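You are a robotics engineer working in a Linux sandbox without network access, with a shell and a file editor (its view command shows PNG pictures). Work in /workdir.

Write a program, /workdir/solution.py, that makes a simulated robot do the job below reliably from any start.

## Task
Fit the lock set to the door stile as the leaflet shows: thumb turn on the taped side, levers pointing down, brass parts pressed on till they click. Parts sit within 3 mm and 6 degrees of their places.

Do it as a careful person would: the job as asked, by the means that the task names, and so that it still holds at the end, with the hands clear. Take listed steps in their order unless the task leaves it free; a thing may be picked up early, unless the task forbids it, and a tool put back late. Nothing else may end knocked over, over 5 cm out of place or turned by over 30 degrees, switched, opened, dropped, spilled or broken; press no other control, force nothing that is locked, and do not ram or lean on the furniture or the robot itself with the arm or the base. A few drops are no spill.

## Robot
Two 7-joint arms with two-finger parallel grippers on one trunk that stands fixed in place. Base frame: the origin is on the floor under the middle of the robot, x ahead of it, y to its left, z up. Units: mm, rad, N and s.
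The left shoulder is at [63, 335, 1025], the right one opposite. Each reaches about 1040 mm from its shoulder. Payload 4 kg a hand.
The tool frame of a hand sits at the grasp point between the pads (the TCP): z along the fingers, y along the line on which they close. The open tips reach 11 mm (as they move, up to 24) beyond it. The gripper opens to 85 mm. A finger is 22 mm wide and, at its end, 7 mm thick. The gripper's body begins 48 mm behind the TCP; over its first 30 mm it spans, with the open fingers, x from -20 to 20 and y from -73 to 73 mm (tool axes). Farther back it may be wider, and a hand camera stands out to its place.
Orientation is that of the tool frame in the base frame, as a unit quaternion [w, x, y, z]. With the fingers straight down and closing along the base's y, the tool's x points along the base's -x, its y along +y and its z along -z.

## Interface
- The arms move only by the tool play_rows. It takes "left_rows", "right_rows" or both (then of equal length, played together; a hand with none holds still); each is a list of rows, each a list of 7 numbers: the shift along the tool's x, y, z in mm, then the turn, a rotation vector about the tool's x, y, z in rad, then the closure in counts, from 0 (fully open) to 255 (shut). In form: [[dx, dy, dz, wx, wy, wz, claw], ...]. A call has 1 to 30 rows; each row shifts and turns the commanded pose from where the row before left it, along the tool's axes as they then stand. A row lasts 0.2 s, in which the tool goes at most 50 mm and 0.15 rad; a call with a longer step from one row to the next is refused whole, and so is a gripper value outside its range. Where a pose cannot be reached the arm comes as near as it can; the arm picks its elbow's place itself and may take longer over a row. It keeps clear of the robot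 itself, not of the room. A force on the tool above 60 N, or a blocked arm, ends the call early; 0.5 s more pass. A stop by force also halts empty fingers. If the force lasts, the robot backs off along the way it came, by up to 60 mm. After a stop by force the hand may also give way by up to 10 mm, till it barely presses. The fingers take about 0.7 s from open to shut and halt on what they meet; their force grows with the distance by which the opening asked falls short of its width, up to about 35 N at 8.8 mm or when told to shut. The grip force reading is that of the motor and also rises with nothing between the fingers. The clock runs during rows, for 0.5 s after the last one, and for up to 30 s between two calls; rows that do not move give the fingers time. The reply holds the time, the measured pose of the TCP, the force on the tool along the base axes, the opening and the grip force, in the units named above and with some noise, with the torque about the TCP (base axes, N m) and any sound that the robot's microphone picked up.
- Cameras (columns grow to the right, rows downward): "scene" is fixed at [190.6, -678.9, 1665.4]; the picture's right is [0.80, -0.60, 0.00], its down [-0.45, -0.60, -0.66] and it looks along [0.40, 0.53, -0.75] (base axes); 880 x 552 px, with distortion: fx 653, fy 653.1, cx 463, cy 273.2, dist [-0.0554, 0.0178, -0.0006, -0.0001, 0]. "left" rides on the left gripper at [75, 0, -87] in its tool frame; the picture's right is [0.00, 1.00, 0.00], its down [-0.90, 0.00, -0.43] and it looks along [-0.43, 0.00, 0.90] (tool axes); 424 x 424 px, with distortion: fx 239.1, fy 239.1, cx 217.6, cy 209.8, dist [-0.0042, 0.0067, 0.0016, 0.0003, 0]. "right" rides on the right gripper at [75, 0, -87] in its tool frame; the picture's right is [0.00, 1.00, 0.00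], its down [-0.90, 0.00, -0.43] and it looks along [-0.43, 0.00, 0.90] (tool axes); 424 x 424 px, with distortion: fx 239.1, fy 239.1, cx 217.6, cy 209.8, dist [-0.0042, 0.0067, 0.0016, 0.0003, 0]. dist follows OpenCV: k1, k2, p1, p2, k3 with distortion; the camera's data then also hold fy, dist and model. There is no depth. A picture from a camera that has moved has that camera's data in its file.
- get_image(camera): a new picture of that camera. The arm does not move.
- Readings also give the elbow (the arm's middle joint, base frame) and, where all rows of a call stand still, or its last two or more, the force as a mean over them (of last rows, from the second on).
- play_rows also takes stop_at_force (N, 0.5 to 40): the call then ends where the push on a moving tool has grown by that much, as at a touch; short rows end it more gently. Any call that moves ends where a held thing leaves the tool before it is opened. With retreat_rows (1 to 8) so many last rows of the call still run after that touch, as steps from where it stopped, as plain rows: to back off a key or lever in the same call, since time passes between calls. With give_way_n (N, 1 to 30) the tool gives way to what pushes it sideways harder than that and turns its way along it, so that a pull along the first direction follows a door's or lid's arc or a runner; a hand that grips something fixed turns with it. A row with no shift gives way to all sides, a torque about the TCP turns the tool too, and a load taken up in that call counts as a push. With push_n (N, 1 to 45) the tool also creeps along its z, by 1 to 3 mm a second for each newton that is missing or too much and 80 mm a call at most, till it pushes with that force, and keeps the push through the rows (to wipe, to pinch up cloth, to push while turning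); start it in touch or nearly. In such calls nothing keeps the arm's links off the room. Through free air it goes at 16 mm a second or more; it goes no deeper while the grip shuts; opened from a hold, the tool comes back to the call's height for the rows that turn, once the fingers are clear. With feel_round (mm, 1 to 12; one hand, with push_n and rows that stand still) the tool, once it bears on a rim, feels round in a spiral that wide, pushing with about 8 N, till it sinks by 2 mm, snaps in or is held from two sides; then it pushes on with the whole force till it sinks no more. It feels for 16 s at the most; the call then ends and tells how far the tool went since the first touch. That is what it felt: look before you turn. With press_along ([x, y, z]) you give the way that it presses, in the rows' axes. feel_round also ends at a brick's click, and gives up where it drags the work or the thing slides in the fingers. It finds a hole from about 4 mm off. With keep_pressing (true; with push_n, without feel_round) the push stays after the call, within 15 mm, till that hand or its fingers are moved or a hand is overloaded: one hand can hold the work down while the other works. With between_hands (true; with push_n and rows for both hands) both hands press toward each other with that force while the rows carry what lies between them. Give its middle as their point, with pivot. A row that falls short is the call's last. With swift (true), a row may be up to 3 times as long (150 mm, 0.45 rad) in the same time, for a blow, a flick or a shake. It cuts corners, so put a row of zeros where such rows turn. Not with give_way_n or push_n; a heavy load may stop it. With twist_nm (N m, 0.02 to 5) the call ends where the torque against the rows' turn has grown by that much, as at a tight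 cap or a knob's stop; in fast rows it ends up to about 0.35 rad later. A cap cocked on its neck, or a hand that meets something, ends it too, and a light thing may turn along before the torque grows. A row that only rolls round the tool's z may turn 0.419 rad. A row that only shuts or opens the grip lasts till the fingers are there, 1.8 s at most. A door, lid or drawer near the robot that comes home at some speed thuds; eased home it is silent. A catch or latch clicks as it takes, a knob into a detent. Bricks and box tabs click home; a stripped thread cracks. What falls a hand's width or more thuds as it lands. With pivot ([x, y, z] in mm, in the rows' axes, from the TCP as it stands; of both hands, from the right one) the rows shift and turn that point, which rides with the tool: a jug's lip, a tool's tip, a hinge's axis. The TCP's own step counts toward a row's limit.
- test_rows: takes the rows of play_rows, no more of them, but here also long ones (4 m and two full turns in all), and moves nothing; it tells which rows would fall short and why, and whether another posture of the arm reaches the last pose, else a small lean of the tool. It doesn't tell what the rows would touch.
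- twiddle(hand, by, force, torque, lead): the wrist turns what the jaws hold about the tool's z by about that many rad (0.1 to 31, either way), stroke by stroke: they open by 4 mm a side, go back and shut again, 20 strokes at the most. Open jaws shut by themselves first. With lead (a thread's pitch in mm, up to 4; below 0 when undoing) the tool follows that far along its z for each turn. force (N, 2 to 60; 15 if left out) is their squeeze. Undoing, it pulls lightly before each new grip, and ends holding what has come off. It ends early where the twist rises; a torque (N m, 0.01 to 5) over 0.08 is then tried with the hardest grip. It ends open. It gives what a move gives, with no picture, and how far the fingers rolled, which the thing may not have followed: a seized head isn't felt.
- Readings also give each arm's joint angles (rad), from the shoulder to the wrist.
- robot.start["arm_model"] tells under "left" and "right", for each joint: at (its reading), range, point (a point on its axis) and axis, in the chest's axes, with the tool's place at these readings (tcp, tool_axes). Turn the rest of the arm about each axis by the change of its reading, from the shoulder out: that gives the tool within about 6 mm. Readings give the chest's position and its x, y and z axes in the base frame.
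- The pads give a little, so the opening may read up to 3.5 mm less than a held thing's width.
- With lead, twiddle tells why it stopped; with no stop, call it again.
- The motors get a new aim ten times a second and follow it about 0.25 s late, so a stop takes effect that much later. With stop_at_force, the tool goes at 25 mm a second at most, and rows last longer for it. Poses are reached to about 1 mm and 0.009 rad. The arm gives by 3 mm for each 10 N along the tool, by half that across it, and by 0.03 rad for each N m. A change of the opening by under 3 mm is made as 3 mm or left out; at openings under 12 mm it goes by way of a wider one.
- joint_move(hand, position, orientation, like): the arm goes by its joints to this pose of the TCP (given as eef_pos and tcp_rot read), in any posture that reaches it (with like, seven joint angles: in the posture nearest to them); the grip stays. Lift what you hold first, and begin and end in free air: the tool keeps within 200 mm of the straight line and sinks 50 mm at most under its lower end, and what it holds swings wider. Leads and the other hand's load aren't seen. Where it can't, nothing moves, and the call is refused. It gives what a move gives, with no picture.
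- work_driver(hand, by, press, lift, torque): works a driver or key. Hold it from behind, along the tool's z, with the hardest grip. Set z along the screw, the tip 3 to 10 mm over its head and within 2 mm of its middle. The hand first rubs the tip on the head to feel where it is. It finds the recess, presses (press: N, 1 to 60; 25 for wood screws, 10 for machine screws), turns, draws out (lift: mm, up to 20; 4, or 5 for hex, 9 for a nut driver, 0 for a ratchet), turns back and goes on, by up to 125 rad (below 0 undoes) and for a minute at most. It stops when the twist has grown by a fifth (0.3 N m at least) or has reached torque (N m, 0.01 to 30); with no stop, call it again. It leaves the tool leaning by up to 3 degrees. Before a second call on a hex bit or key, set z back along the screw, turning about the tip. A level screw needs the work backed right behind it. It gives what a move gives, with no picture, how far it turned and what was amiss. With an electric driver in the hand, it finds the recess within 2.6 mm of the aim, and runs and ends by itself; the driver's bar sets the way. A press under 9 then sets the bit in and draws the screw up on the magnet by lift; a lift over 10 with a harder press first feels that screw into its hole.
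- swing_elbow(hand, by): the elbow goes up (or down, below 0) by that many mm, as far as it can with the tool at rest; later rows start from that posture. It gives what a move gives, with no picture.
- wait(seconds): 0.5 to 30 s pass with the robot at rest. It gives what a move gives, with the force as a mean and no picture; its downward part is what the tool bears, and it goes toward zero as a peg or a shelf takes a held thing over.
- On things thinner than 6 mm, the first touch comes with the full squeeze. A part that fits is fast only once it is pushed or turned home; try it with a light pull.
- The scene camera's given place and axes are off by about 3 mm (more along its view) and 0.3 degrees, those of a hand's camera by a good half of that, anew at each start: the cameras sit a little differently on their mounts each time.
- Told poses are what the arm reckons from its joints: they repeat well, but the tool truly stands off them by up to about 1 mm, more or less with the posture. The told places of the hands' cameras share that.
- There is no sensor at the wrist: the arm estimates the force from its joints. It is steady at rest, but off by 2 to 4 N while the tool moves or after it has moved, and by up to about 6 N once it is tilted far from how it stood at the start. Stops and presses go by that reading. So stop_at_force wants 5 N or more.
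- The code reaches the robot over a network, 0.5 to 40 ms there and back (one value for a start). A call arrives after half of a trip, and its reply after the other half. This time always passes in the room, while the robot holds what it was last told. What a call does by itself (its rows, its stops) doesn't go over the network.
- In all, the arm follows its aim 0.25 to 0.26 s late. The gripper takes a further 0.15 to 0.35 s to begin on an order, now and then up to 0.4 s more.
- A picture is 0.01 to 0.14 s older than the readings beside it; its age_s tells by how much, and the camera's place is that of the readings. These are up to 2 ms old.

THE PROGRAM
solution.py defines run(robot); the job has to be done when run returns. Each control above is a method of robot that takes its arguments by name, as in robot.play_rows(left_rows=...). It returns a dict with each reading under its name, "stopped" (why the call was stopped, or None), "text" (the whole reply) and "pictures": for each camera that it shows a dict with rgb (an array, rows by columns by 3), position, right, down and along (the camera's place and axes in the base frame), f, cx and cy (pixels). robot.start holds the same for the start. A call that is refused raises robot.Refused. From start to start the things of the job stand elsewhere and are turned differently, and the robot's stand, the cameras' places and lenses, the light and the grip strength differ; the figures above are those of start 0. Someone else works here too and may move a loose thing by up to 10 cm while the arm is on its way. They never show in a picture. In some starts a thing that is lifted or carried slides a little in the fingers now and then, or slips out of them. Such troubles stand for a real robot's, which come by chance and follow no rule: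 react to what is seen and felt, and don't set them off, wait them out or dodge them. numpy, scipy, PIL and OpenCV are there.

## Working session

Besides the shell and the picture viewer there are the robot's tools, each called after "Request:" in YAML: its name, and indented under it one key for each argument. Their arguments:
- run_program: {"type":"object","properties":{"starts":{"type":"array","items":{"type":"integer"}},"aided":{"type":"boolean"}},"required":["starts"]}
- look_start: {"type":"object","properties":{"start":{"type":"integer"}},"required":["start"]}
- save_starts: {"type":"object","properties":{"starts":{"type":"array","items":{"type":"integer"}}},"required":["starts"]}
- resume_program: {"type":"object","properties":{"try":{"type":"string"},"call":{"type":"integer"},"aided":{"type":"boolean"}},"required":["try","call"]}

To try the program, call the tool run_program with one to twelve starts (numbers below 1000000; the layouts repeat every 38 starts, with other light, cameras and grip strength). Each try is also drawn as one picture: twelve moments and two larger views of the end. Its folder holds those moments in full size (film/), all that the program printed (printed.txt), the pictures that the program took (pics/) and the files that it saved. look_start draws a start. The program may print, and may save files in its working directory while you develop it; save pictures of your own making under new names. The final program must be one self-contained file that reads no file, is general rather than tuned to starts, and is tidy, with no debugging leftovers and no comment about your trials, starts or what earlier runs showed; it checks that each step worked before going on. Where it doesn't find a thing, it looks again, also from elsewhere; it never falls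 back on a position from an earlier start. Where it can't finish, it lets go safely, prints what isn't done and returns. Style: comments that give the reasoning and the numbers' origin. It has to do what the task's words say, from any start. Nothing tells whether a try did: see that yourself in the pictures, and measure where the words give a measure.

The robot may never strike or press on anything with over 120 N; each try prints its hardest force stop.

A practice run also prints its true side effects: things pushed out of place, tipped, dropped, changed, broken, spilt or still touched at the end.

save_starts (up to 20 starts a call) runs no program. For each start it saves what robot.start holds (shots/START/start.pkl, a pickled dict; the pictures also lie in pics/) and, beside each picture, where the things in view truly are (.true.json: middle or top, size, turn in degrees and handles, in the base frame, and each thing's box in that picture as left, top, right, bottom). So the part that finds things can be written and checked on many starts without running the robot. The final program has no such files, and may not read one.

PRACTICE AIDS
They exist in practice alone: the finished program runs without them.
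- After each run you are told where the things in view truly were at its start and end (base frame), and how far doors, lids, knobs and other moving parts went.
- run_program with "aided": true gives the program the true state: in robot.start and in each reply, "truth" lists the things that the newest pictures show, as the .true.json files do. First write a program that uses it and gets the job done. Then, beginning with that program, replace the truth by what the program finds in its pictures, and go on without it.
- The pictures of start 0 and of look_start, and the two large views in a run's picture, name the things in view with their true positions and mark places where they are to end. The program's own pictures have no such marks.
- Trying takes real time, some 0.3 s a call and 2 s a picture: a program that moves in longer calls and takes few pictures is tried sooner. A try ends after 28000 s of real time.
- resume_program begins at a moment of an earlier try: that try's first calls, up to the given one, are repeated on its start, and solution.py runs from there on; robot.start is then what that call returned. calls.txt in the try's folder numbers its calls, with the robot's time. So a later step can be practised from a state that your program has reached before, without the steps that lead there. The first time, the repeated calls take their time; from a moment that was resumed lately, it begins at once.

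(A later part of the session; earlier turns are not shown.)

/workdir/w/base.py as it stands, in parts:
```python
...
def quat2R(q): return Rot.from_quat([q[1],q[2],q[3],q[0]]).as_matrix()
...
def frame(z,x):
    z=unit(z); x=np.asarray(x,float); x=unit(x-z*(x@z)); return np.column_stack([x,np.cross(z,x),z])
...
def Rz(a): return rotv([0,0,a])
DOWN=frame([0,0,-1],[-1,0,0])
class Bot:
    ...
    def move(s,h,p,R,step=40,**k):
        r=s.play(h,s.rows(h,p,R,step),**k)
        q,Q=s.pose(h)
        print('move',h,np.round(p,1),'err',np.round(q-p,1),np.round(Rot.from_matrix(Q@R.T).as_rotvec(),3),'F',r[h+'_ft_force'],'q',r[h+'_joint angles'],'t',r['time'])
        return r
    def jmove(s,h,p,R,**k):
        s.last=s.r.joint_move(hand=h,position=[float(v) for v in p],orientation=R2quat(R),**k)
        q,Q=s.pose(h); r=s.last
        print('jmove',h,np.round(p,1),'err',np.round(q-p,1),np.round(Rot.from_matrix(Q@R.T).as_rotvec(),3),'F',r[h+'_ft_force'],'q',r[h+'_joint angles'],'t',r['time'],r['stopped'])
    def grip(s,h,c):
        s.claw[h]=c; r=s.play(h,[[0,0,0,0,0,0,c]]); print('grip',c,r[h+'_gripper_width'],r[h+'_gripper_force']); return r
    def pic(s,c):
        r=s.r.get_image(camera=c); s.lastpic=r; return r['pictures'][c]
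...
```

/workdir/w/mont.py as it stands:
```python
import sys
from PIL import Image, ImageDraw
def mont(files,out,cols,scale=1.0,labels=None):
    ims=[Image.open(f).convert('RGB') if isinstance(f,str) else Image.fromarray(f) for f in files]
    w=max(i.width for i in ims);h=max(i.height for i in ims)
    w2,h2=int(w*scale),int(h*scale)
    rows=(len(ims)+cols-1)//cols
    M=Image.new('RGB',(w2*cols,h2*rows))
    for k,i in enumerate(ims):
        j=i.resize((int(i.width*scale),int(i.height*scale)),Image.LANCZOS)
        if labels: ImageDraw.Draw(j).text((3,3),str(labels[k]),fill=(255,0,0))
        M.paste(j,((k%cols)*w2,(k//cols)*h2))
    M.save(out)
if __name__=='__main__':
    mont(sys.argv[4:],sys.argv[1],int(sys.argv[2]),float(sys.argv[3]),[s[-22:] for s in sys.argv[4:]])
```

View /workdir/w/m.png

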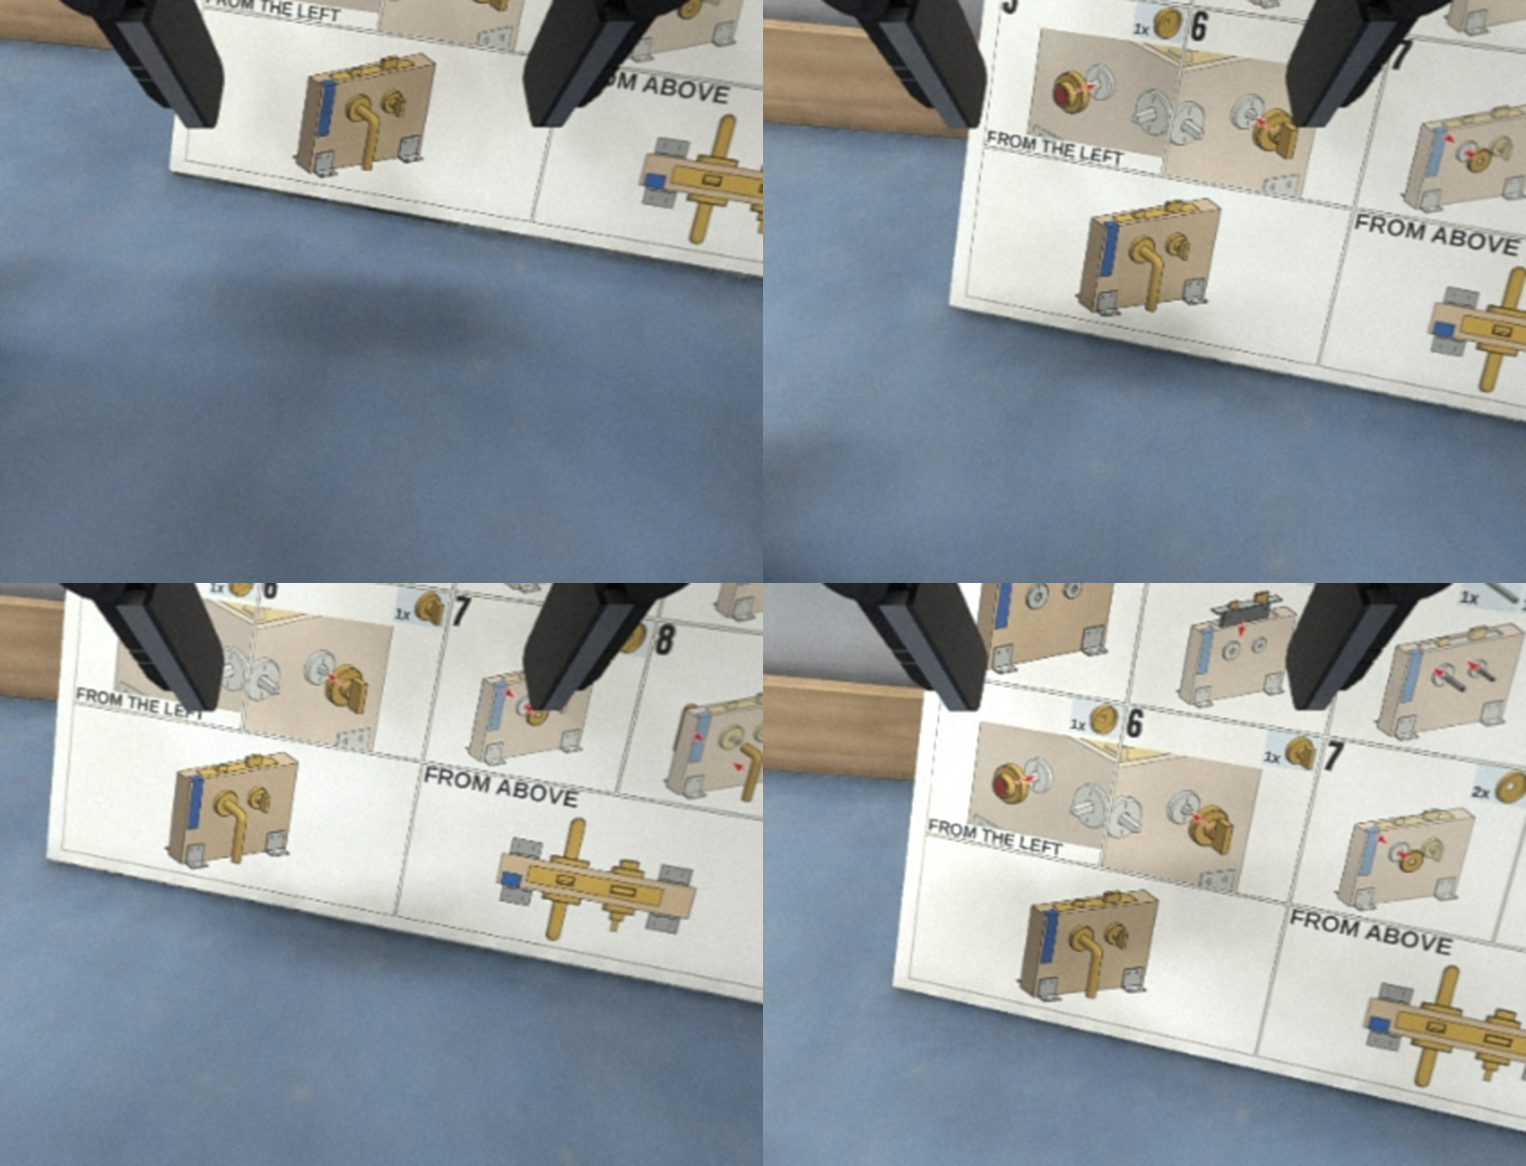

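View /workdir/w/m2.png

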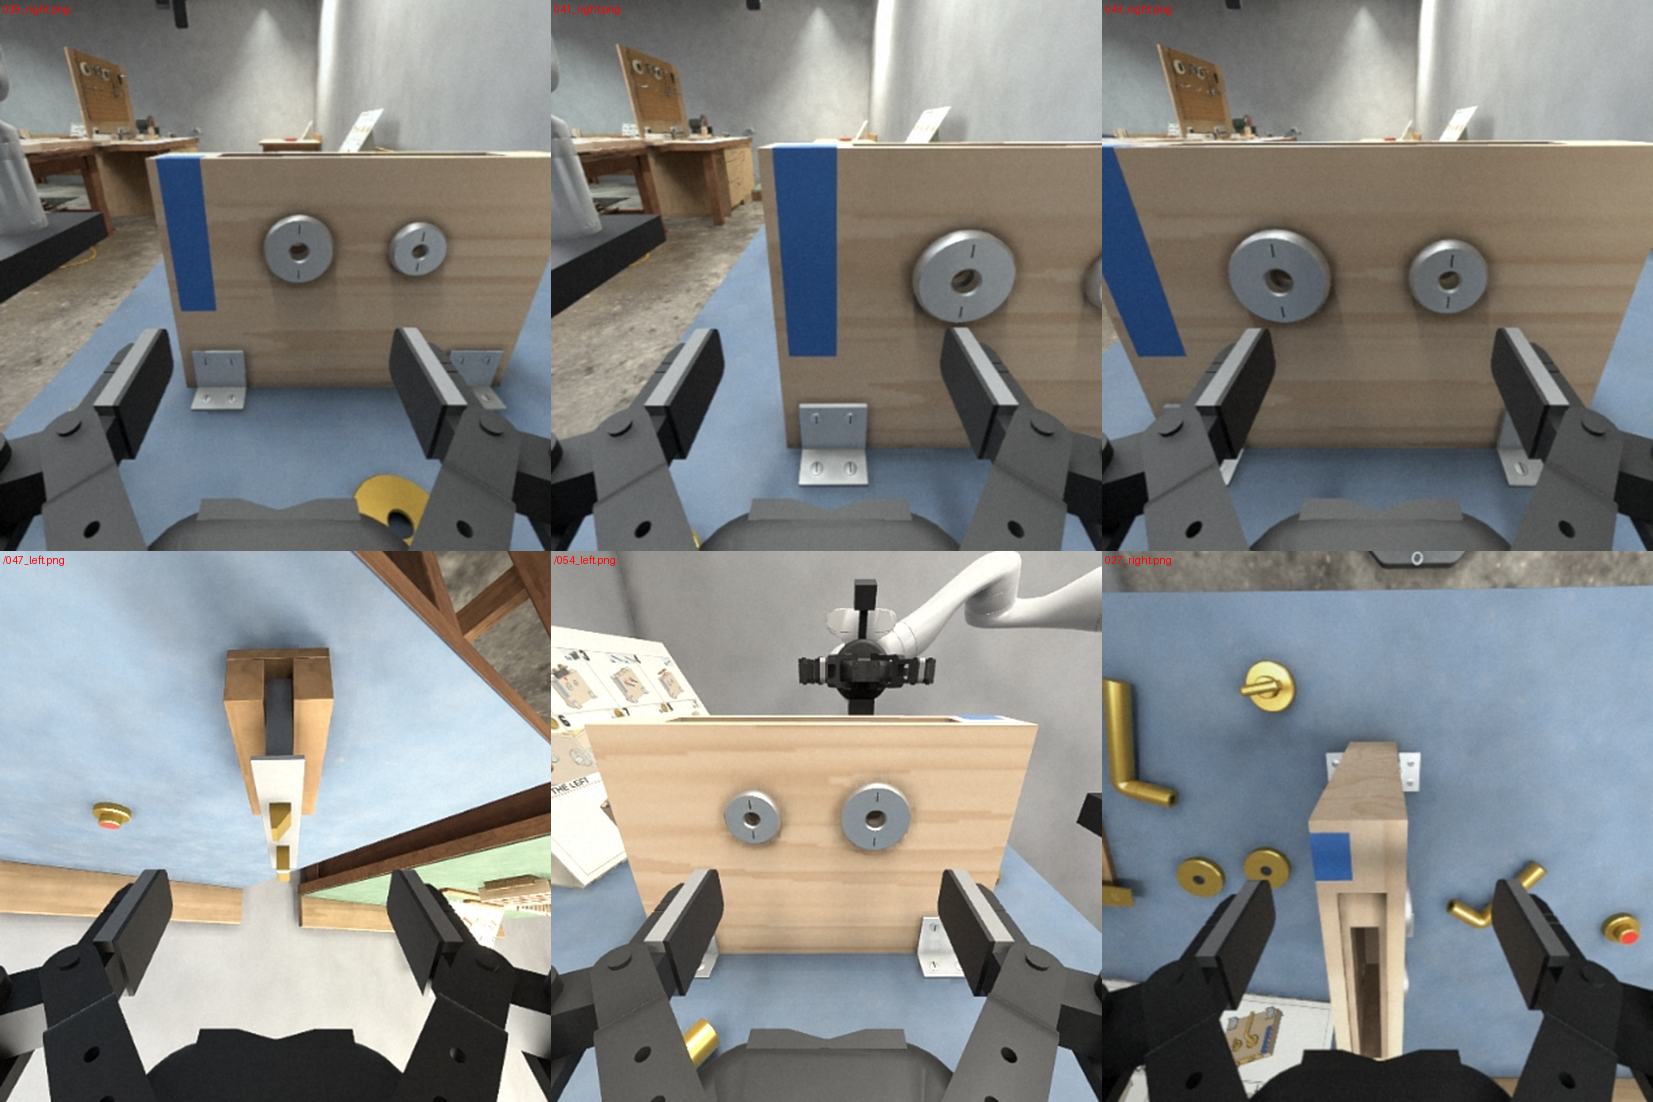

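```bash
cd /workdir; cat > w/vt.py <<'E'
import numpy as np, cv2, json, sys
sys.path.insert(0,'/workdir/w')
from mont import mont
from scipy.spatial.transform import Rotation as Rot
def loadpic(png):
    d=json.load(open(png[:-4]+'.json')); d['rgb']=np.ascontiguousarray(cv2.imread(png)[:,:,::-1]); return d
class Cam:
    def __init__(s,d):
        if isinstance(d,str): d=loadpic(d)
        s.d=d; s.rgb=d['rgb']; s.p=np.array(d['position'],float)
        M=np.array([d['right'],d['down'],d['along']],float); u,_,v=np.linalg.svd(M); s.M=u@v
        s.f=np.array([d['f'],d.get('fy',d['f'])]); s.c=np.array([d['cx'],d['cy']]); s.k=np.array(d.get('dist',[0]*5),float)
    def proj(s,P):
        Q=(np.asarray(P,float)-s.p)@s.M.T; x=Q[...,0]/Q[...,2]; y=Q[...,1]/Q[...,2]
        k1,k2,p1,p2,k3=s.k; r=x*x+y*y; g=1+r*(k1+r*(k2+r*k3))
        return np.stack([x*g+2*p1*x*y+p2*(r+2*x*x),y*g+p1*(r+2*y*y)+2*p2*x*y],-1)*s.f+s.c
    def ray(s,uv):
        uv=np.asarray(uv,float); K=np.array([[s.f[0],0,s.c[0]],[0,s.f[1],s.c[1]],[0,0,1]])
        n=cv2.undistortPoints(uv.reshape(-1,1,2),K,s.k).reshape(uv.shape)
        d=np.concatenate([n,np.ones(n.shape[:-1]+(1,))],-1)@s.M
        return d/np.linalg.norm(d,axis=-1,keepdims=True)
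    def onz(s,uv,z):
        d=s.ray(uv); return s.p+d*((z-s.p[2])/d[...,2:3])
    def ortho(s,o,ex,ey,xr,yr,res):
        xs=np.arange(xr[0],xr[1],res); ys=np.arange(yr[0],yr[1],res)
        P=np.asarray(o,float)+xs[None,:,None]*np.asarray(ex,float)+ys[:,None,None]*np.asarray(ey,float)
        uv=s.proj(P).astype(np.float32)
        return cv2.remap(s.rgb,uv[...,0],uv[...,1],cv2.INTER_CUBIC)
def tri(obs):
    A=np.zeros((3,3));b=np.zeros(3)
    for c,uv in obs:
        d=c.ray(uv); N=np.eye(3)-np.outer(d,d); A+=N; b+=N@c.p
    P=np.linalg.solve(A,b); return P,[np.round(c.proj(P)-uv,1) for c,uv in obs]
def grid(im,xr,yr,res,st=10):
    im=im.copy()
    for x in range(int(np.ceil(xr[0]/st))*st,int(xr[1]),st):
        u=int(round((x-xr[0])/res)); im[:8,u]=(255,0,0); im[::8,u]=(255,0,0)
        if x%(2*st)==0: cv2.putText(im,str(x),(u-10,18),0,0.35,(255,0,0))
    for y in range(int(np.ceil(yr[0]/st))*st,int(yr[1]),st):
        v=int(round((y-yr[0])/res))
        if v>=im.shape[0]: continue
        im[v,:8]=(255,0,0); im[v,::8]=(255,0,0)
        cv2.putText(im,str(y),(9,v+3),0,0.35,(255,0,0))
    return im
def save(im,f='/workdir/w/m.png'): cv2.imwrite(f,im[:,:,::-1])
E
python3 - <<'E'
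import sys; sys.path.insert(0,'w')
from vt import *
R='runs/005_start0/pics/'
a,b,c=[Cam(R+f'0{i}_right.png') for i in (39,41,43)]
s=1.3
def q(x,y,ox=0,oy=0): return np.array([(x-ox)/s-0.1,(y-oy)/s-0.1])
print(tri([(a,q(298,251)),(b,q(964,280,551)),(c,q(1278,282,1102))]))
print(tri([(a,q(419,251)),(c,q(1448,279,1102))]))
print(tri([(a,q(216,310)),(b,q(837,355,551)),(c,q(1186,355,1102))]))
print(tri([(a,q(147,158)),(b,q(758,149,551))]))
d=Cam('runs/004_start0/pics/029_right.png'); s=1.5
for p in [(1513,787),(1605,786),(1545,1152),(1602,1152)]:
    for z in (905,910,915): print(z,d.onz(q(*p,1272,636),z),end=' ')
    print()
E
```

```text
(array([ 630.09229081, -129.52184293,  860.53751991]), [array([0. , 0.4]), array([0.1, 0.6]), array([-0.1, -1.2])])
(array([ 708.14133574, -130.20130299,  861.19859036]), [array([-0.1, -0.3]), array([0.2, 0.4])])
(array([ 571.4501901 , -124.32753987,  812.94414191]), [array([0.2, 0. ]), array([-0.2, -0. ]), array([-0.2,  0. ])])
(array([ 538.54618223, -118.79015805,  917.02918047]), [array([0.1, 0.4]), array([-0.1, -0.6])])
905 [ 543.36146387 -127.17613827  905.        ] 910 [ 543.30352805 -126.08251368  910.        ] 915 [ 543.24559224 -124.98888909  915.        ] 
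905 [542.66699521 -79.53294244 905.        ] 910 [542.62609739 -79.60818919 910.        ] 915 [542.58519956 -79.68343594 915.        ] 
905 [ 826.58389387 -127.01816042  905.        ] 910 [ 819.57741954 -125.92841163  910.        ] 915 [ 812.5709452  -124.83866285  915.        ] 
905 [826.22919375 -78.43547114 905.        ] 910 [819.23142157 -78.53764309 910.        ] 915 [812.2336494  -78.63981505 915.        ] 
```

```bash
cd /workdir; python3 - <<'E'
import sys; sys.path.insert(0,'w')
from vt import *
R='runs/005_start0/pics/'
ims=[]
xr=(-150,150);yr=(-35,35);res=0.2
for f in ['runs/004_start0/pics/029_right.png',R+'027_right.png',R+'029_right.png']:
    c=Cam(f); ims.append(grid(c.ortho([678,-102,915],[1,0,0],[0,-1,0],xr,yr,res),xr,yr,res))
c=Cam(R+'043_right.png'); yr=(-30,30); ims.append(grid(c.ortho([678,-131,860],[1,0,0],[0,0,-1],xr,yr,res),xr,yr,res))
save(np.vstack(ims))
E
```

```text
(no output)
```

View /workdir/w/m.png

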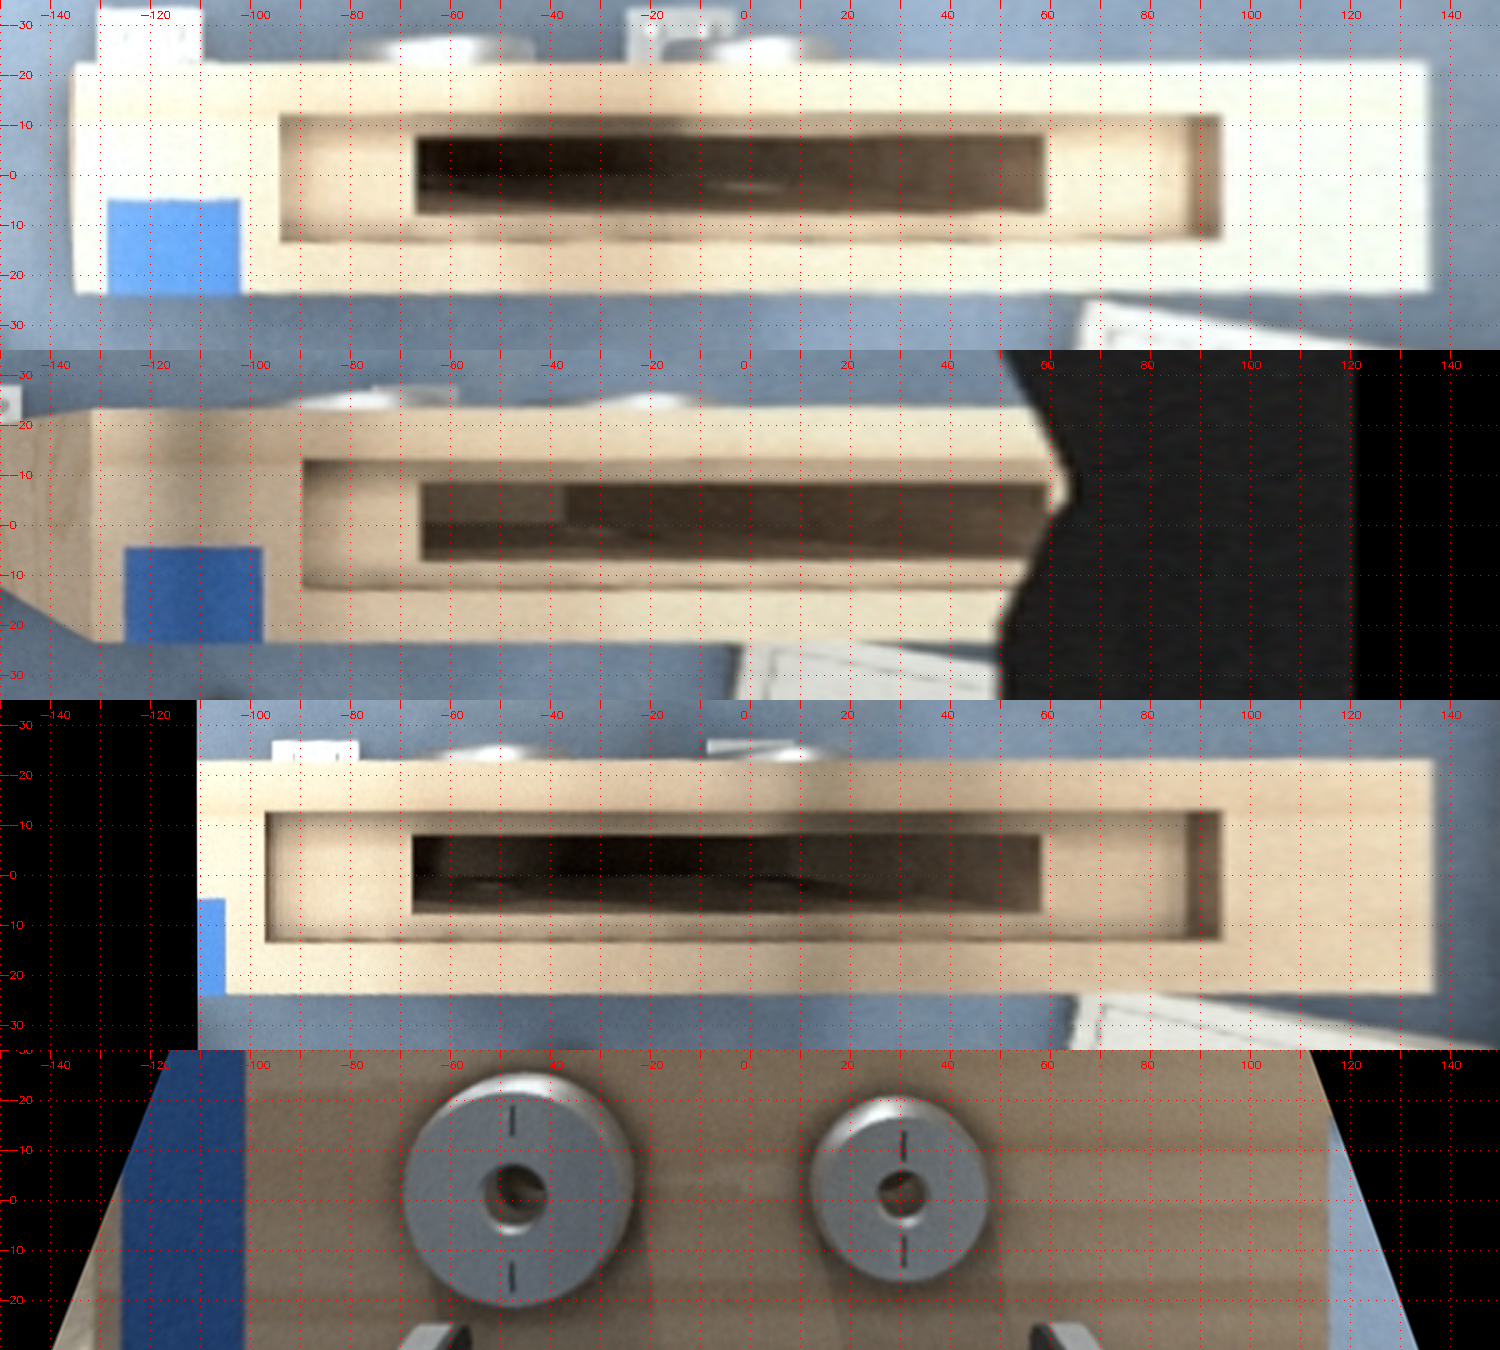

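```bash
cd /workdir; cat > w/e1.py <<'E'
def run(robot):
    b=Bot(robot)
    # right gripper seen by the left camera
    LS=frame([0,-1,0.47],[0,0,1])
    b.move('right',[500,-100,1050],DOWN)
    b.move('left',[450,250,1100],frame([0,-1,-1],[-1,0,1]))
    b.move('left',[500,110,1130],LS); b.pic('left')
    b.grip('right',255); b.pic('left'); b.pic('right')
    b.grip('right',0)
    b.move('right',[500,-100,1050],Rz(-np.pi/2)@DOWN); b.pic('left')
    for c in (60,105,135,185,200,230,255):
        b.grip('right',c); b.pic('left'); b.pic('right')
    b.grip('right',0)
    b.move('left',[500,300,1100],LS)
    b.move('left',[500,300,1100],frame([0,-1,-1],[-1,0,1]))
    b.move('left',[600,250,1000],DOWN)
    b.move('right',[500,-300,1100],DOWN)
    # indicator underside
    R=frame([0.3,0,-1],[-1,0,0])
    b.move('left',[774,208,860],DOWN)
    b.grip('left',120)
    b.move('left',[774,208,770],DOWN,step=20); b.pic('left')
    b.grip('left',255); b.pic('left')
    b.move('left',[700,208,900],DOWN);b.pic('left')
    b.move('left',[550,100,1050],frame([0,-1,-1],[-1,0,1]))
    b.move('left',[500,0,1100],frame([0,-1,0],[0,0,1]))
    b.move('right',[500,-200,1100],frame([0,1,-1],[-1,0,1]))
    b.move('right',[500,-60,1060],frame([0,1,0.2],[0,0,1])); b.pic('right'); b.pic('left')
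    b.move('right',[530,-60,1060],frame([0,1,0.2],[0,0,1])); b.pic('right')
    b.pic('scene')
E
cat w/base.py w/e1.py > solution.py
```

```text
(no output)
```

Request:
run_program:
  starts: [0]

```text
start 0: the program ran to its end; ended at 51 s after 53 calls; force stops 0; side effects: ls turn0 is still touched; picture: runs/006_start0/film.png
truly, at the start (base frame, mm): mortise lock middle [538.0, 296.0, 799.0], turned -54.0 degrees; long spindle middle [635.0, -457.0, 764.0], turned -99.0 degrees; short spindle middle [576.0, -448.0, 763.0], turned -99.0 degrees; lock faceplate middle [694.0, -467.0, 761.0], turned -9.0 degrees; lever rose middle [681.0, -224.0, 745.0], turned -168.0 degrees; lever rose middle [693.0, -304.0, 745.0], turned -77.0 degrees; red indicator middle [774.0, 208.0, 750.0], turned -22.0 degrees; thumb turn middle [490.0, -188.0, 758.0], turned 99.0 degrees; door lever middle [712.0, 39.0, 749.0], turned 145.0 degrees; door lever middle [542.0, -317.0, 749.0], turned 162.0 degrees
truly, at the end (base frame, mm): mortise lock middle [538.0, 296.0, 799.0], turned -54.0 degrees; long spindle middle [635.0, -457.0, 764.0], turned -99.0 degrees; short spindle middle [576.0, -448.0, 763.0], turned -99.0 degrees; lock faceplate middle [694.0, -467.0, 761.0], turned -9.0 degrees; lever rose middle [693.0, -304.0, 745.0], turned -77.0 degrees; red indicator middle [500.0, -23.0, 1103.0], turned 1.0 degrees; thumb turn middle [490.0, -188.0, 758.0], turned 99.0 degrees; door lever middle [542.0, -317.0, 749.0], turned 162.0 degrees
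4] q [0.25, 0.492, -0.393, 1.236, 0.182, 1.452, 2.52] t 1.5
move left [ 450  250 1100] err [ 0.4 -0.1 -0.4] [ 0.001 -0.001 -0.004] F [3.9, -1.3, -0.6] q [-0.187, 0.288, 0.208, 1.644, -0.768, 1.59, 3.061] t 3.7
move left [ 500  110 1130] err [0.7 0.4 0.4] [-0.002  0.004  0.001] F [2.6, -1.1, -0.4] q [-0.414, 0.948, -0.415, 1.862, -1.478, 1.726, 2.709] t 6.4
grip 255 0.0 26.2
grip 0 84.7 0.0
move right [ 500 -100 1050] err [0.6 0.  0.7] [ 0.001  0.004 -0.006] F [0.3, 0.2, -1.0] q [0.433, 0.461, -0.073, 1.244, 0.03, 1.438, 1.065] t 13.2
grip 60 64.8 0.1
grip 105 49.9 0.0
grip 135 40.1 0.0
grip 185 22.8 0.0
grip 200 18.0 0.0
grip 230 7.9 0.0
grip 255 0.0 27.7
grip 0 85.2 0.1
move left [ 500  300 1100] err [-1.2  0.3 -0.5] [-0.     0.002  0.002] F [6.5, -1.4, -2.6] q [-0.885, 1.14, -0.616, 1.625, -1.073, 1.768, 2.44] t 24.7
move left [ 500  300 1100] err [-0.7 -0.4 -0.2] [-0.004 -0.001  0.001] F [3.5, 0.1, -1.6] q [-0.799, 0.51, -0.634, 1.41, -0.478, 1.497, 2.812] t 27.6
move left [ 600  250 1000] err [0.8 0.9 0.1] [ 0.006 -0.002  0.004] F [1.5, -1.8, -1.0] q [-0.108, 0.656, -0.503, 1.154, 0.307, 1.403, 2.782] t 29.7
move right [ 500 -300 1100] err [0.3 0.  0.9] [-0.002 -0.004  0.008] F [0.1, 1.6, 0.9] q [-0.131, 0.323, -0.291, 1.309, 0.093, 1.52, 2.998] t 32.6
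move left [774 208 860] err [-1.9  0.  -0.7] [-0.004 -0.006 -0.006] F [0.3, -0.9, -0.6] q [0.162, 1.365, -0.38, 0.037, 0.375, 1.735, 2.969] t 35.1
grip 120 45.1 0.2
move left [774 208 770] err [1.4 0.2 0.6] [0.004 0.004 0.004] F [0.4, -2.3, -1.6] q [0.143, 1.395, -0.229, 0.248, 0.229, 1.508, 2.937] t 38.1
grip 255 24.7 34.8
move left [700 208 900] err [-0.5  0.6 -3.4] [-0.004  0.    -0.006] F [1.5, -0.8, -1.8] q [0.093, 0.97, -0.269, 0.812, 0.222, 1.381, 2.859] t 41.1
move left [ 550  100 1050] err [ 1.2 -0.7 -0.4] [0.005 0.002 0.001] F [2.1, -1.1, -2.8] q [-0.337, 0.579, -0.599, 1.457, -0.515, 1.105, 2.58] t 43.3
move left [ 500    0 1100] err [-0.3 -0.3  0.7] [-0.003 -0.003  0.007] F [3.9, -0.1, -1.5] q [-0.475, 0.845, -0.822, 1.85, -1.335, 1.021, 2.487] t 45.6
move right [ 500 -200 1100] err [0.2 0.1 0.3] [ 0.002 -0.001 -0.008] F [-1.8, 3.9, 0.3] q [-0.421, 0.384, -0.314, 1.524, -0.677, 1.405, 2.812] t 47.8
move right [ 500  -60 1060] err [-0.7  0.1  0.5] [-0.003 -0.003  0.01 ] F [-3.4, 7.2, 0.1] q [-0.389, 0.958, -0.473, 1.861, -1.398, 1.44, 2.721] t 50.3
move right [ 530  -60 1060] err [-0.2  0.5  0.3] [0.002 0.005 0.003] F [-2.8, 7.3, 0.4] q [-0.37, 0.988, -0.471, 1.759, -1.4, 1.443, 2.649] t 51.1
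```

```bash
cd /workdir; R=runs/006_start0/pics; ls $R/*.png | xargs -n1 basename | tr '\n' ' '; python3 - <<'E'
import sys,glob; sys.path.insert(0,'w')
from vt import *
f=sorted(glob.glob('runs/006_start0/pics/*_right.png'))[1:]
l=sorted(glob.glob('runs/006_start0/pics/*_left.png'))[1:]
ims=[]
xr=(-120,120);yr=(-260,40);res=0.6
ims.append(grid(Cam(l[0]).ortho([500,-100,1050],[-1,0,0],[0,0,-1],xr,yr,res),xr,yr,res,20))
for i in (2,6): ims.append(grid(Cam(l[i]).ortho([500,-100,1050],[-1,0,0],[0,0,-1],xr,yr,res),xr,yr,res,20))
ims+= [l[-3],f[-2],l[-1]]
mont(ims,'w/m.png',3,1.0)
E
```

```text
000_left.png 000_right.png 000_scene.png 005_left.png 007_left.png 008_right.png 012_left.png 014_left.png 015_right.png 017_left.png 018_right.png 020_left.png 021_right.png 023_left.png 024_right.png 027_left.png 028_right.png 030_left.png 031_right.png 033_left.png 034_right.png 046_left.png 048_left.png 051_left.png 057_right.png 058_left.png 060_right.png 061_scene.png 
```

View /workdir/w/m.png

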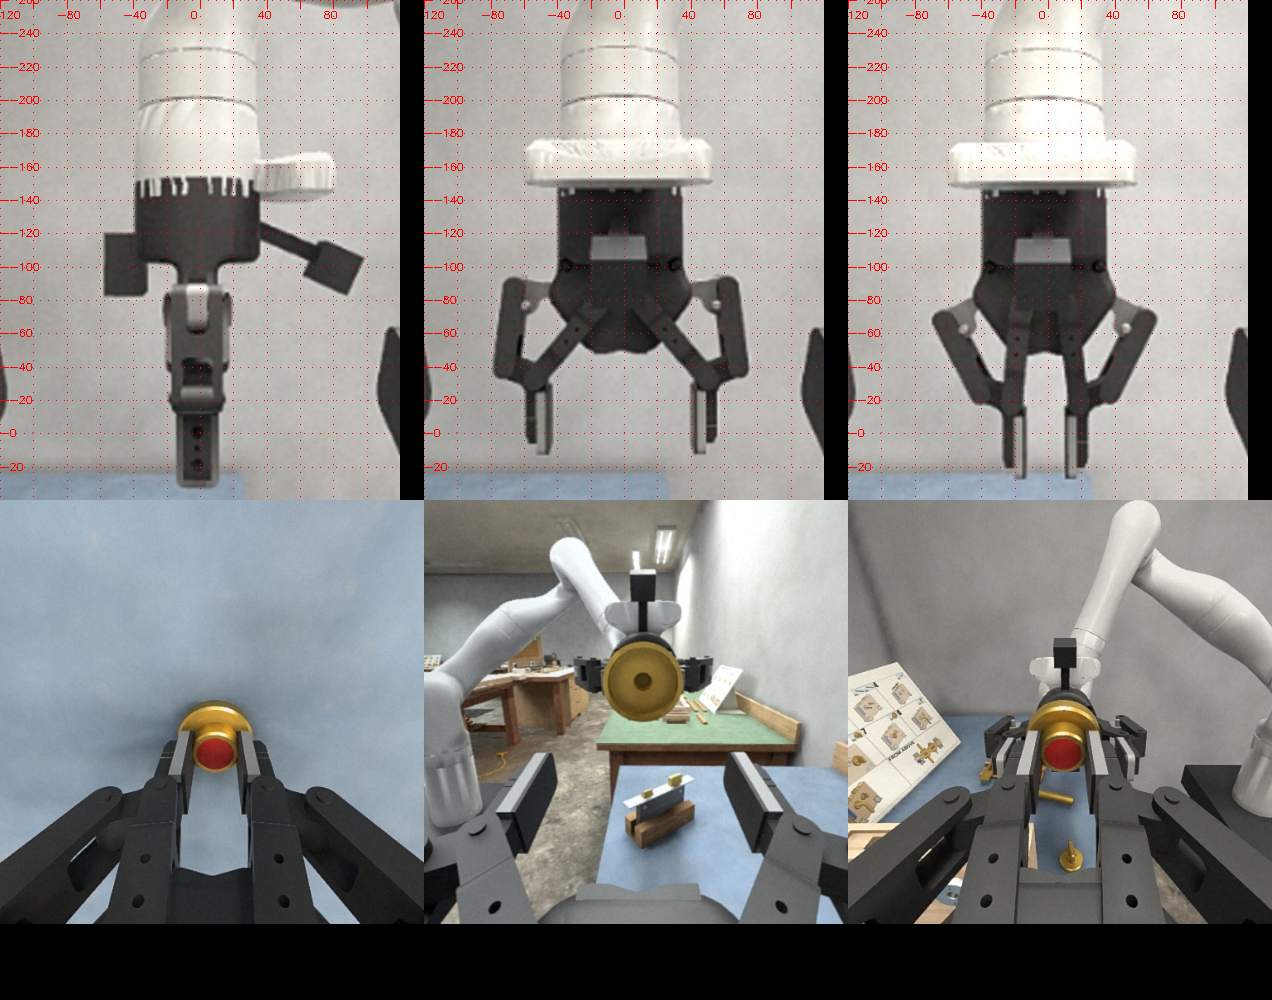

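```bash
cd /workdir; python3 - <<'E'
import sys,glob,pickle; sys.path.insert(0,'w')
from vt import *
from base import quat2R
# nominal mount from start data
for s in (0,1,2,3):
  d=pickle.load(open(f'shots/{s}/start.pkl','rb'))
  for h in('left','right'):
    R=quat2R(d[h+'_tcp_rot']);p=np.array(d[h+'_eef_pos']);c=Cam(d['pictures'][h])
    print(np.round(R.T@(c.p-p),2),np.round((c.M@R),4).tolist(),c.f,c.c,c.k)
c=Cam('runs/004_start0/pics/035_left.png')
a=np.arctan2(.4285,.9035)
c.p=np.array([75,0,-87.3]); c.M=np.array([[0,1,0],[-np.cos(a),0,-np.sin(a)],[-np.sin(a),0,np.cos(a)]])
S=4
im=cv2.resize(c.rgb[230:,:300],None,fx=S,fy=S,interpolation=cv2.INTER_CUBIC)
im=(255*(im/255.)**0.6).astype(np.uint8)
for x in(-11,11):
  for y in(-42.5,-49.5):
    for z in (11,-26.5):
        u=(c.proj([x,y,z])-[0,230]+.5)*S-.5; cv2.circle(im,tuple(u.astype(int)),2,(255,0,0),-1)
for x in(-20,20):
  for y in(-20,0,20):
        u=(c.proj([x,y,-48])-[0,230]+.5)*S-.5; cv2.circle(im,tuple(u.astype(int)),2,(0,255,0),-1)
save(im)
E
```

```text
[ 74.9   0.9 -87.3] [[0.0005, 1.0, 0.001], [-0.9038, 0.0009, -0.4279], [-0.4279, -0.0007, 0.9038]] [239.1 239.1] [217.6 209.8] [-0.0042  0.0067  0.0016  0.0003  0.    ]
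[ 74.8  -0.5 -87.6] [[-0.0, 1.0, 0.001], [-0.9033, 0.0004, -0.429], [-0.429, -0.001, 0.9033]] [239.1 239.1] [217.6 209.8] [-0.0042  0.0067  0.0016  0.0003  0.    ]
[ 74.13  -0.63 -87.25] [[-0.0, 1.0, -0.0014], [-0.9027, -0.0006, -0.4302], [-0.4302, 0.0013, 0.9027]] [239.1 239.1] [217.6 209.8] [-0.0042  0.0067  0.0016  0.0003  0.    ]
[ 75.62  -0.35 -87.45] [[0.0017, 1.0, -0.0019], [-0.9021, 0.0008, -0.4315], [-0.4315, 0.0025, 0.9021]] [239.1 239.1] [217.6 209.8] [-0.0042  0.0067  0.0016  0.0003  0.    ]
[ 74.37   0.15 -87.05] [[0.0004, 1.0, 0.0021], [-0.903, 0.0013, -0.4297], [-0.4297, -0.0018, 0.903]] [239.1 239.1] [217.6 209.8] [-0.0042  0.0067  0.0016  0.0003  0.    ]
[ 75.2   -0.47 -87.7 ] [[-0.0004, 1.0, 0.0014], [-0.9031, 0.0002, -0.4294], [-0.4294, -0.0015, 0.9031]] [239.1 239.1] [217.6 209.8] [-0.0042  0.0067  0.0016  0.0003  0.    ]
[ 73.9   0.4 -87.1] [[-0.0007, 1.0, 0.0005], [-0.9026, -0.0004, -0.4305], [-0.4305, -0.0008, 0.9026]] [239.1 239.1] [217.6 209.8] [-0.0042  0.0067  0.0016  0.0003  0.    ]
[ 75.   -0.4 -87.8] [[-0.0002, 1.0, 0.0006], [-0.9024, 0.0001, -0.431], [-0.431, -0.0007, 0.9024]] [239.1 239.1] [217.6 209.8] [-0.0042  0.0067  0.0016  0.0003  0.    ]
```

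View /workdir/w/m.png

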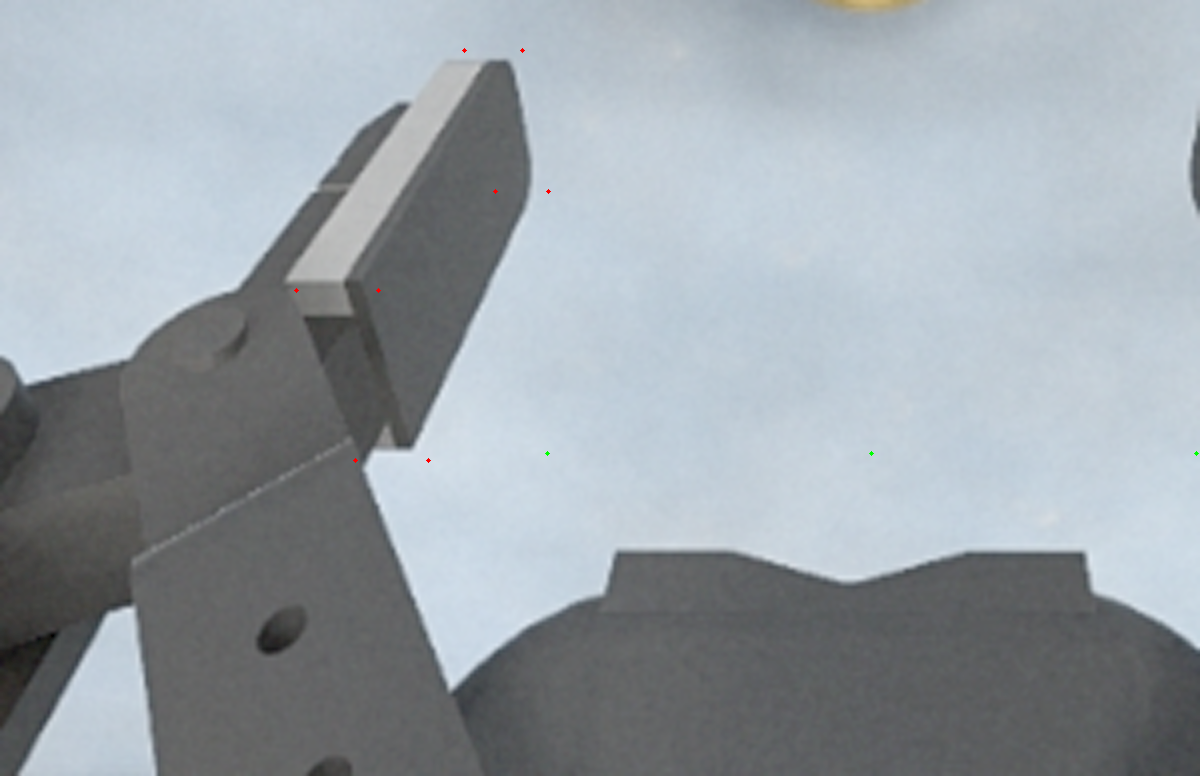

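```bash
cd /workdir; python3 - <<'E'
import sys,glob,pickle; sys.path.insert(0,'w')
from vt import *
from base import quat2R
ims=[];lab=[]
for s in (0,1,2,3,4,5):
  d=pickle.load(open(f'shots/{s}/start.pkl','rb'))
  for h in('left','right'):
    R=quat2R(d[h+'_tcp_rot']);p=np.array(d[h+'_eef_pos']);c=Cam(d['pictures'][h])
    im=cv2.resize(c.rgb[355:395,150:280],None,fx=3,fy=3,interpolation=cv2.INTER_CUBIC); im=(255*(im/255.)**0.6).astype(np.uint8)
    im[:,int((217.6-150+.5)*3)]=(255,0,0); im[60]=(255,0,0)
    ims.append(im); lab.append(str(np.round(R.T@(c.p-p),2)))
mont(ims,'w/m.png',3,1.0,lab)
E
```

```text
(no output)
```

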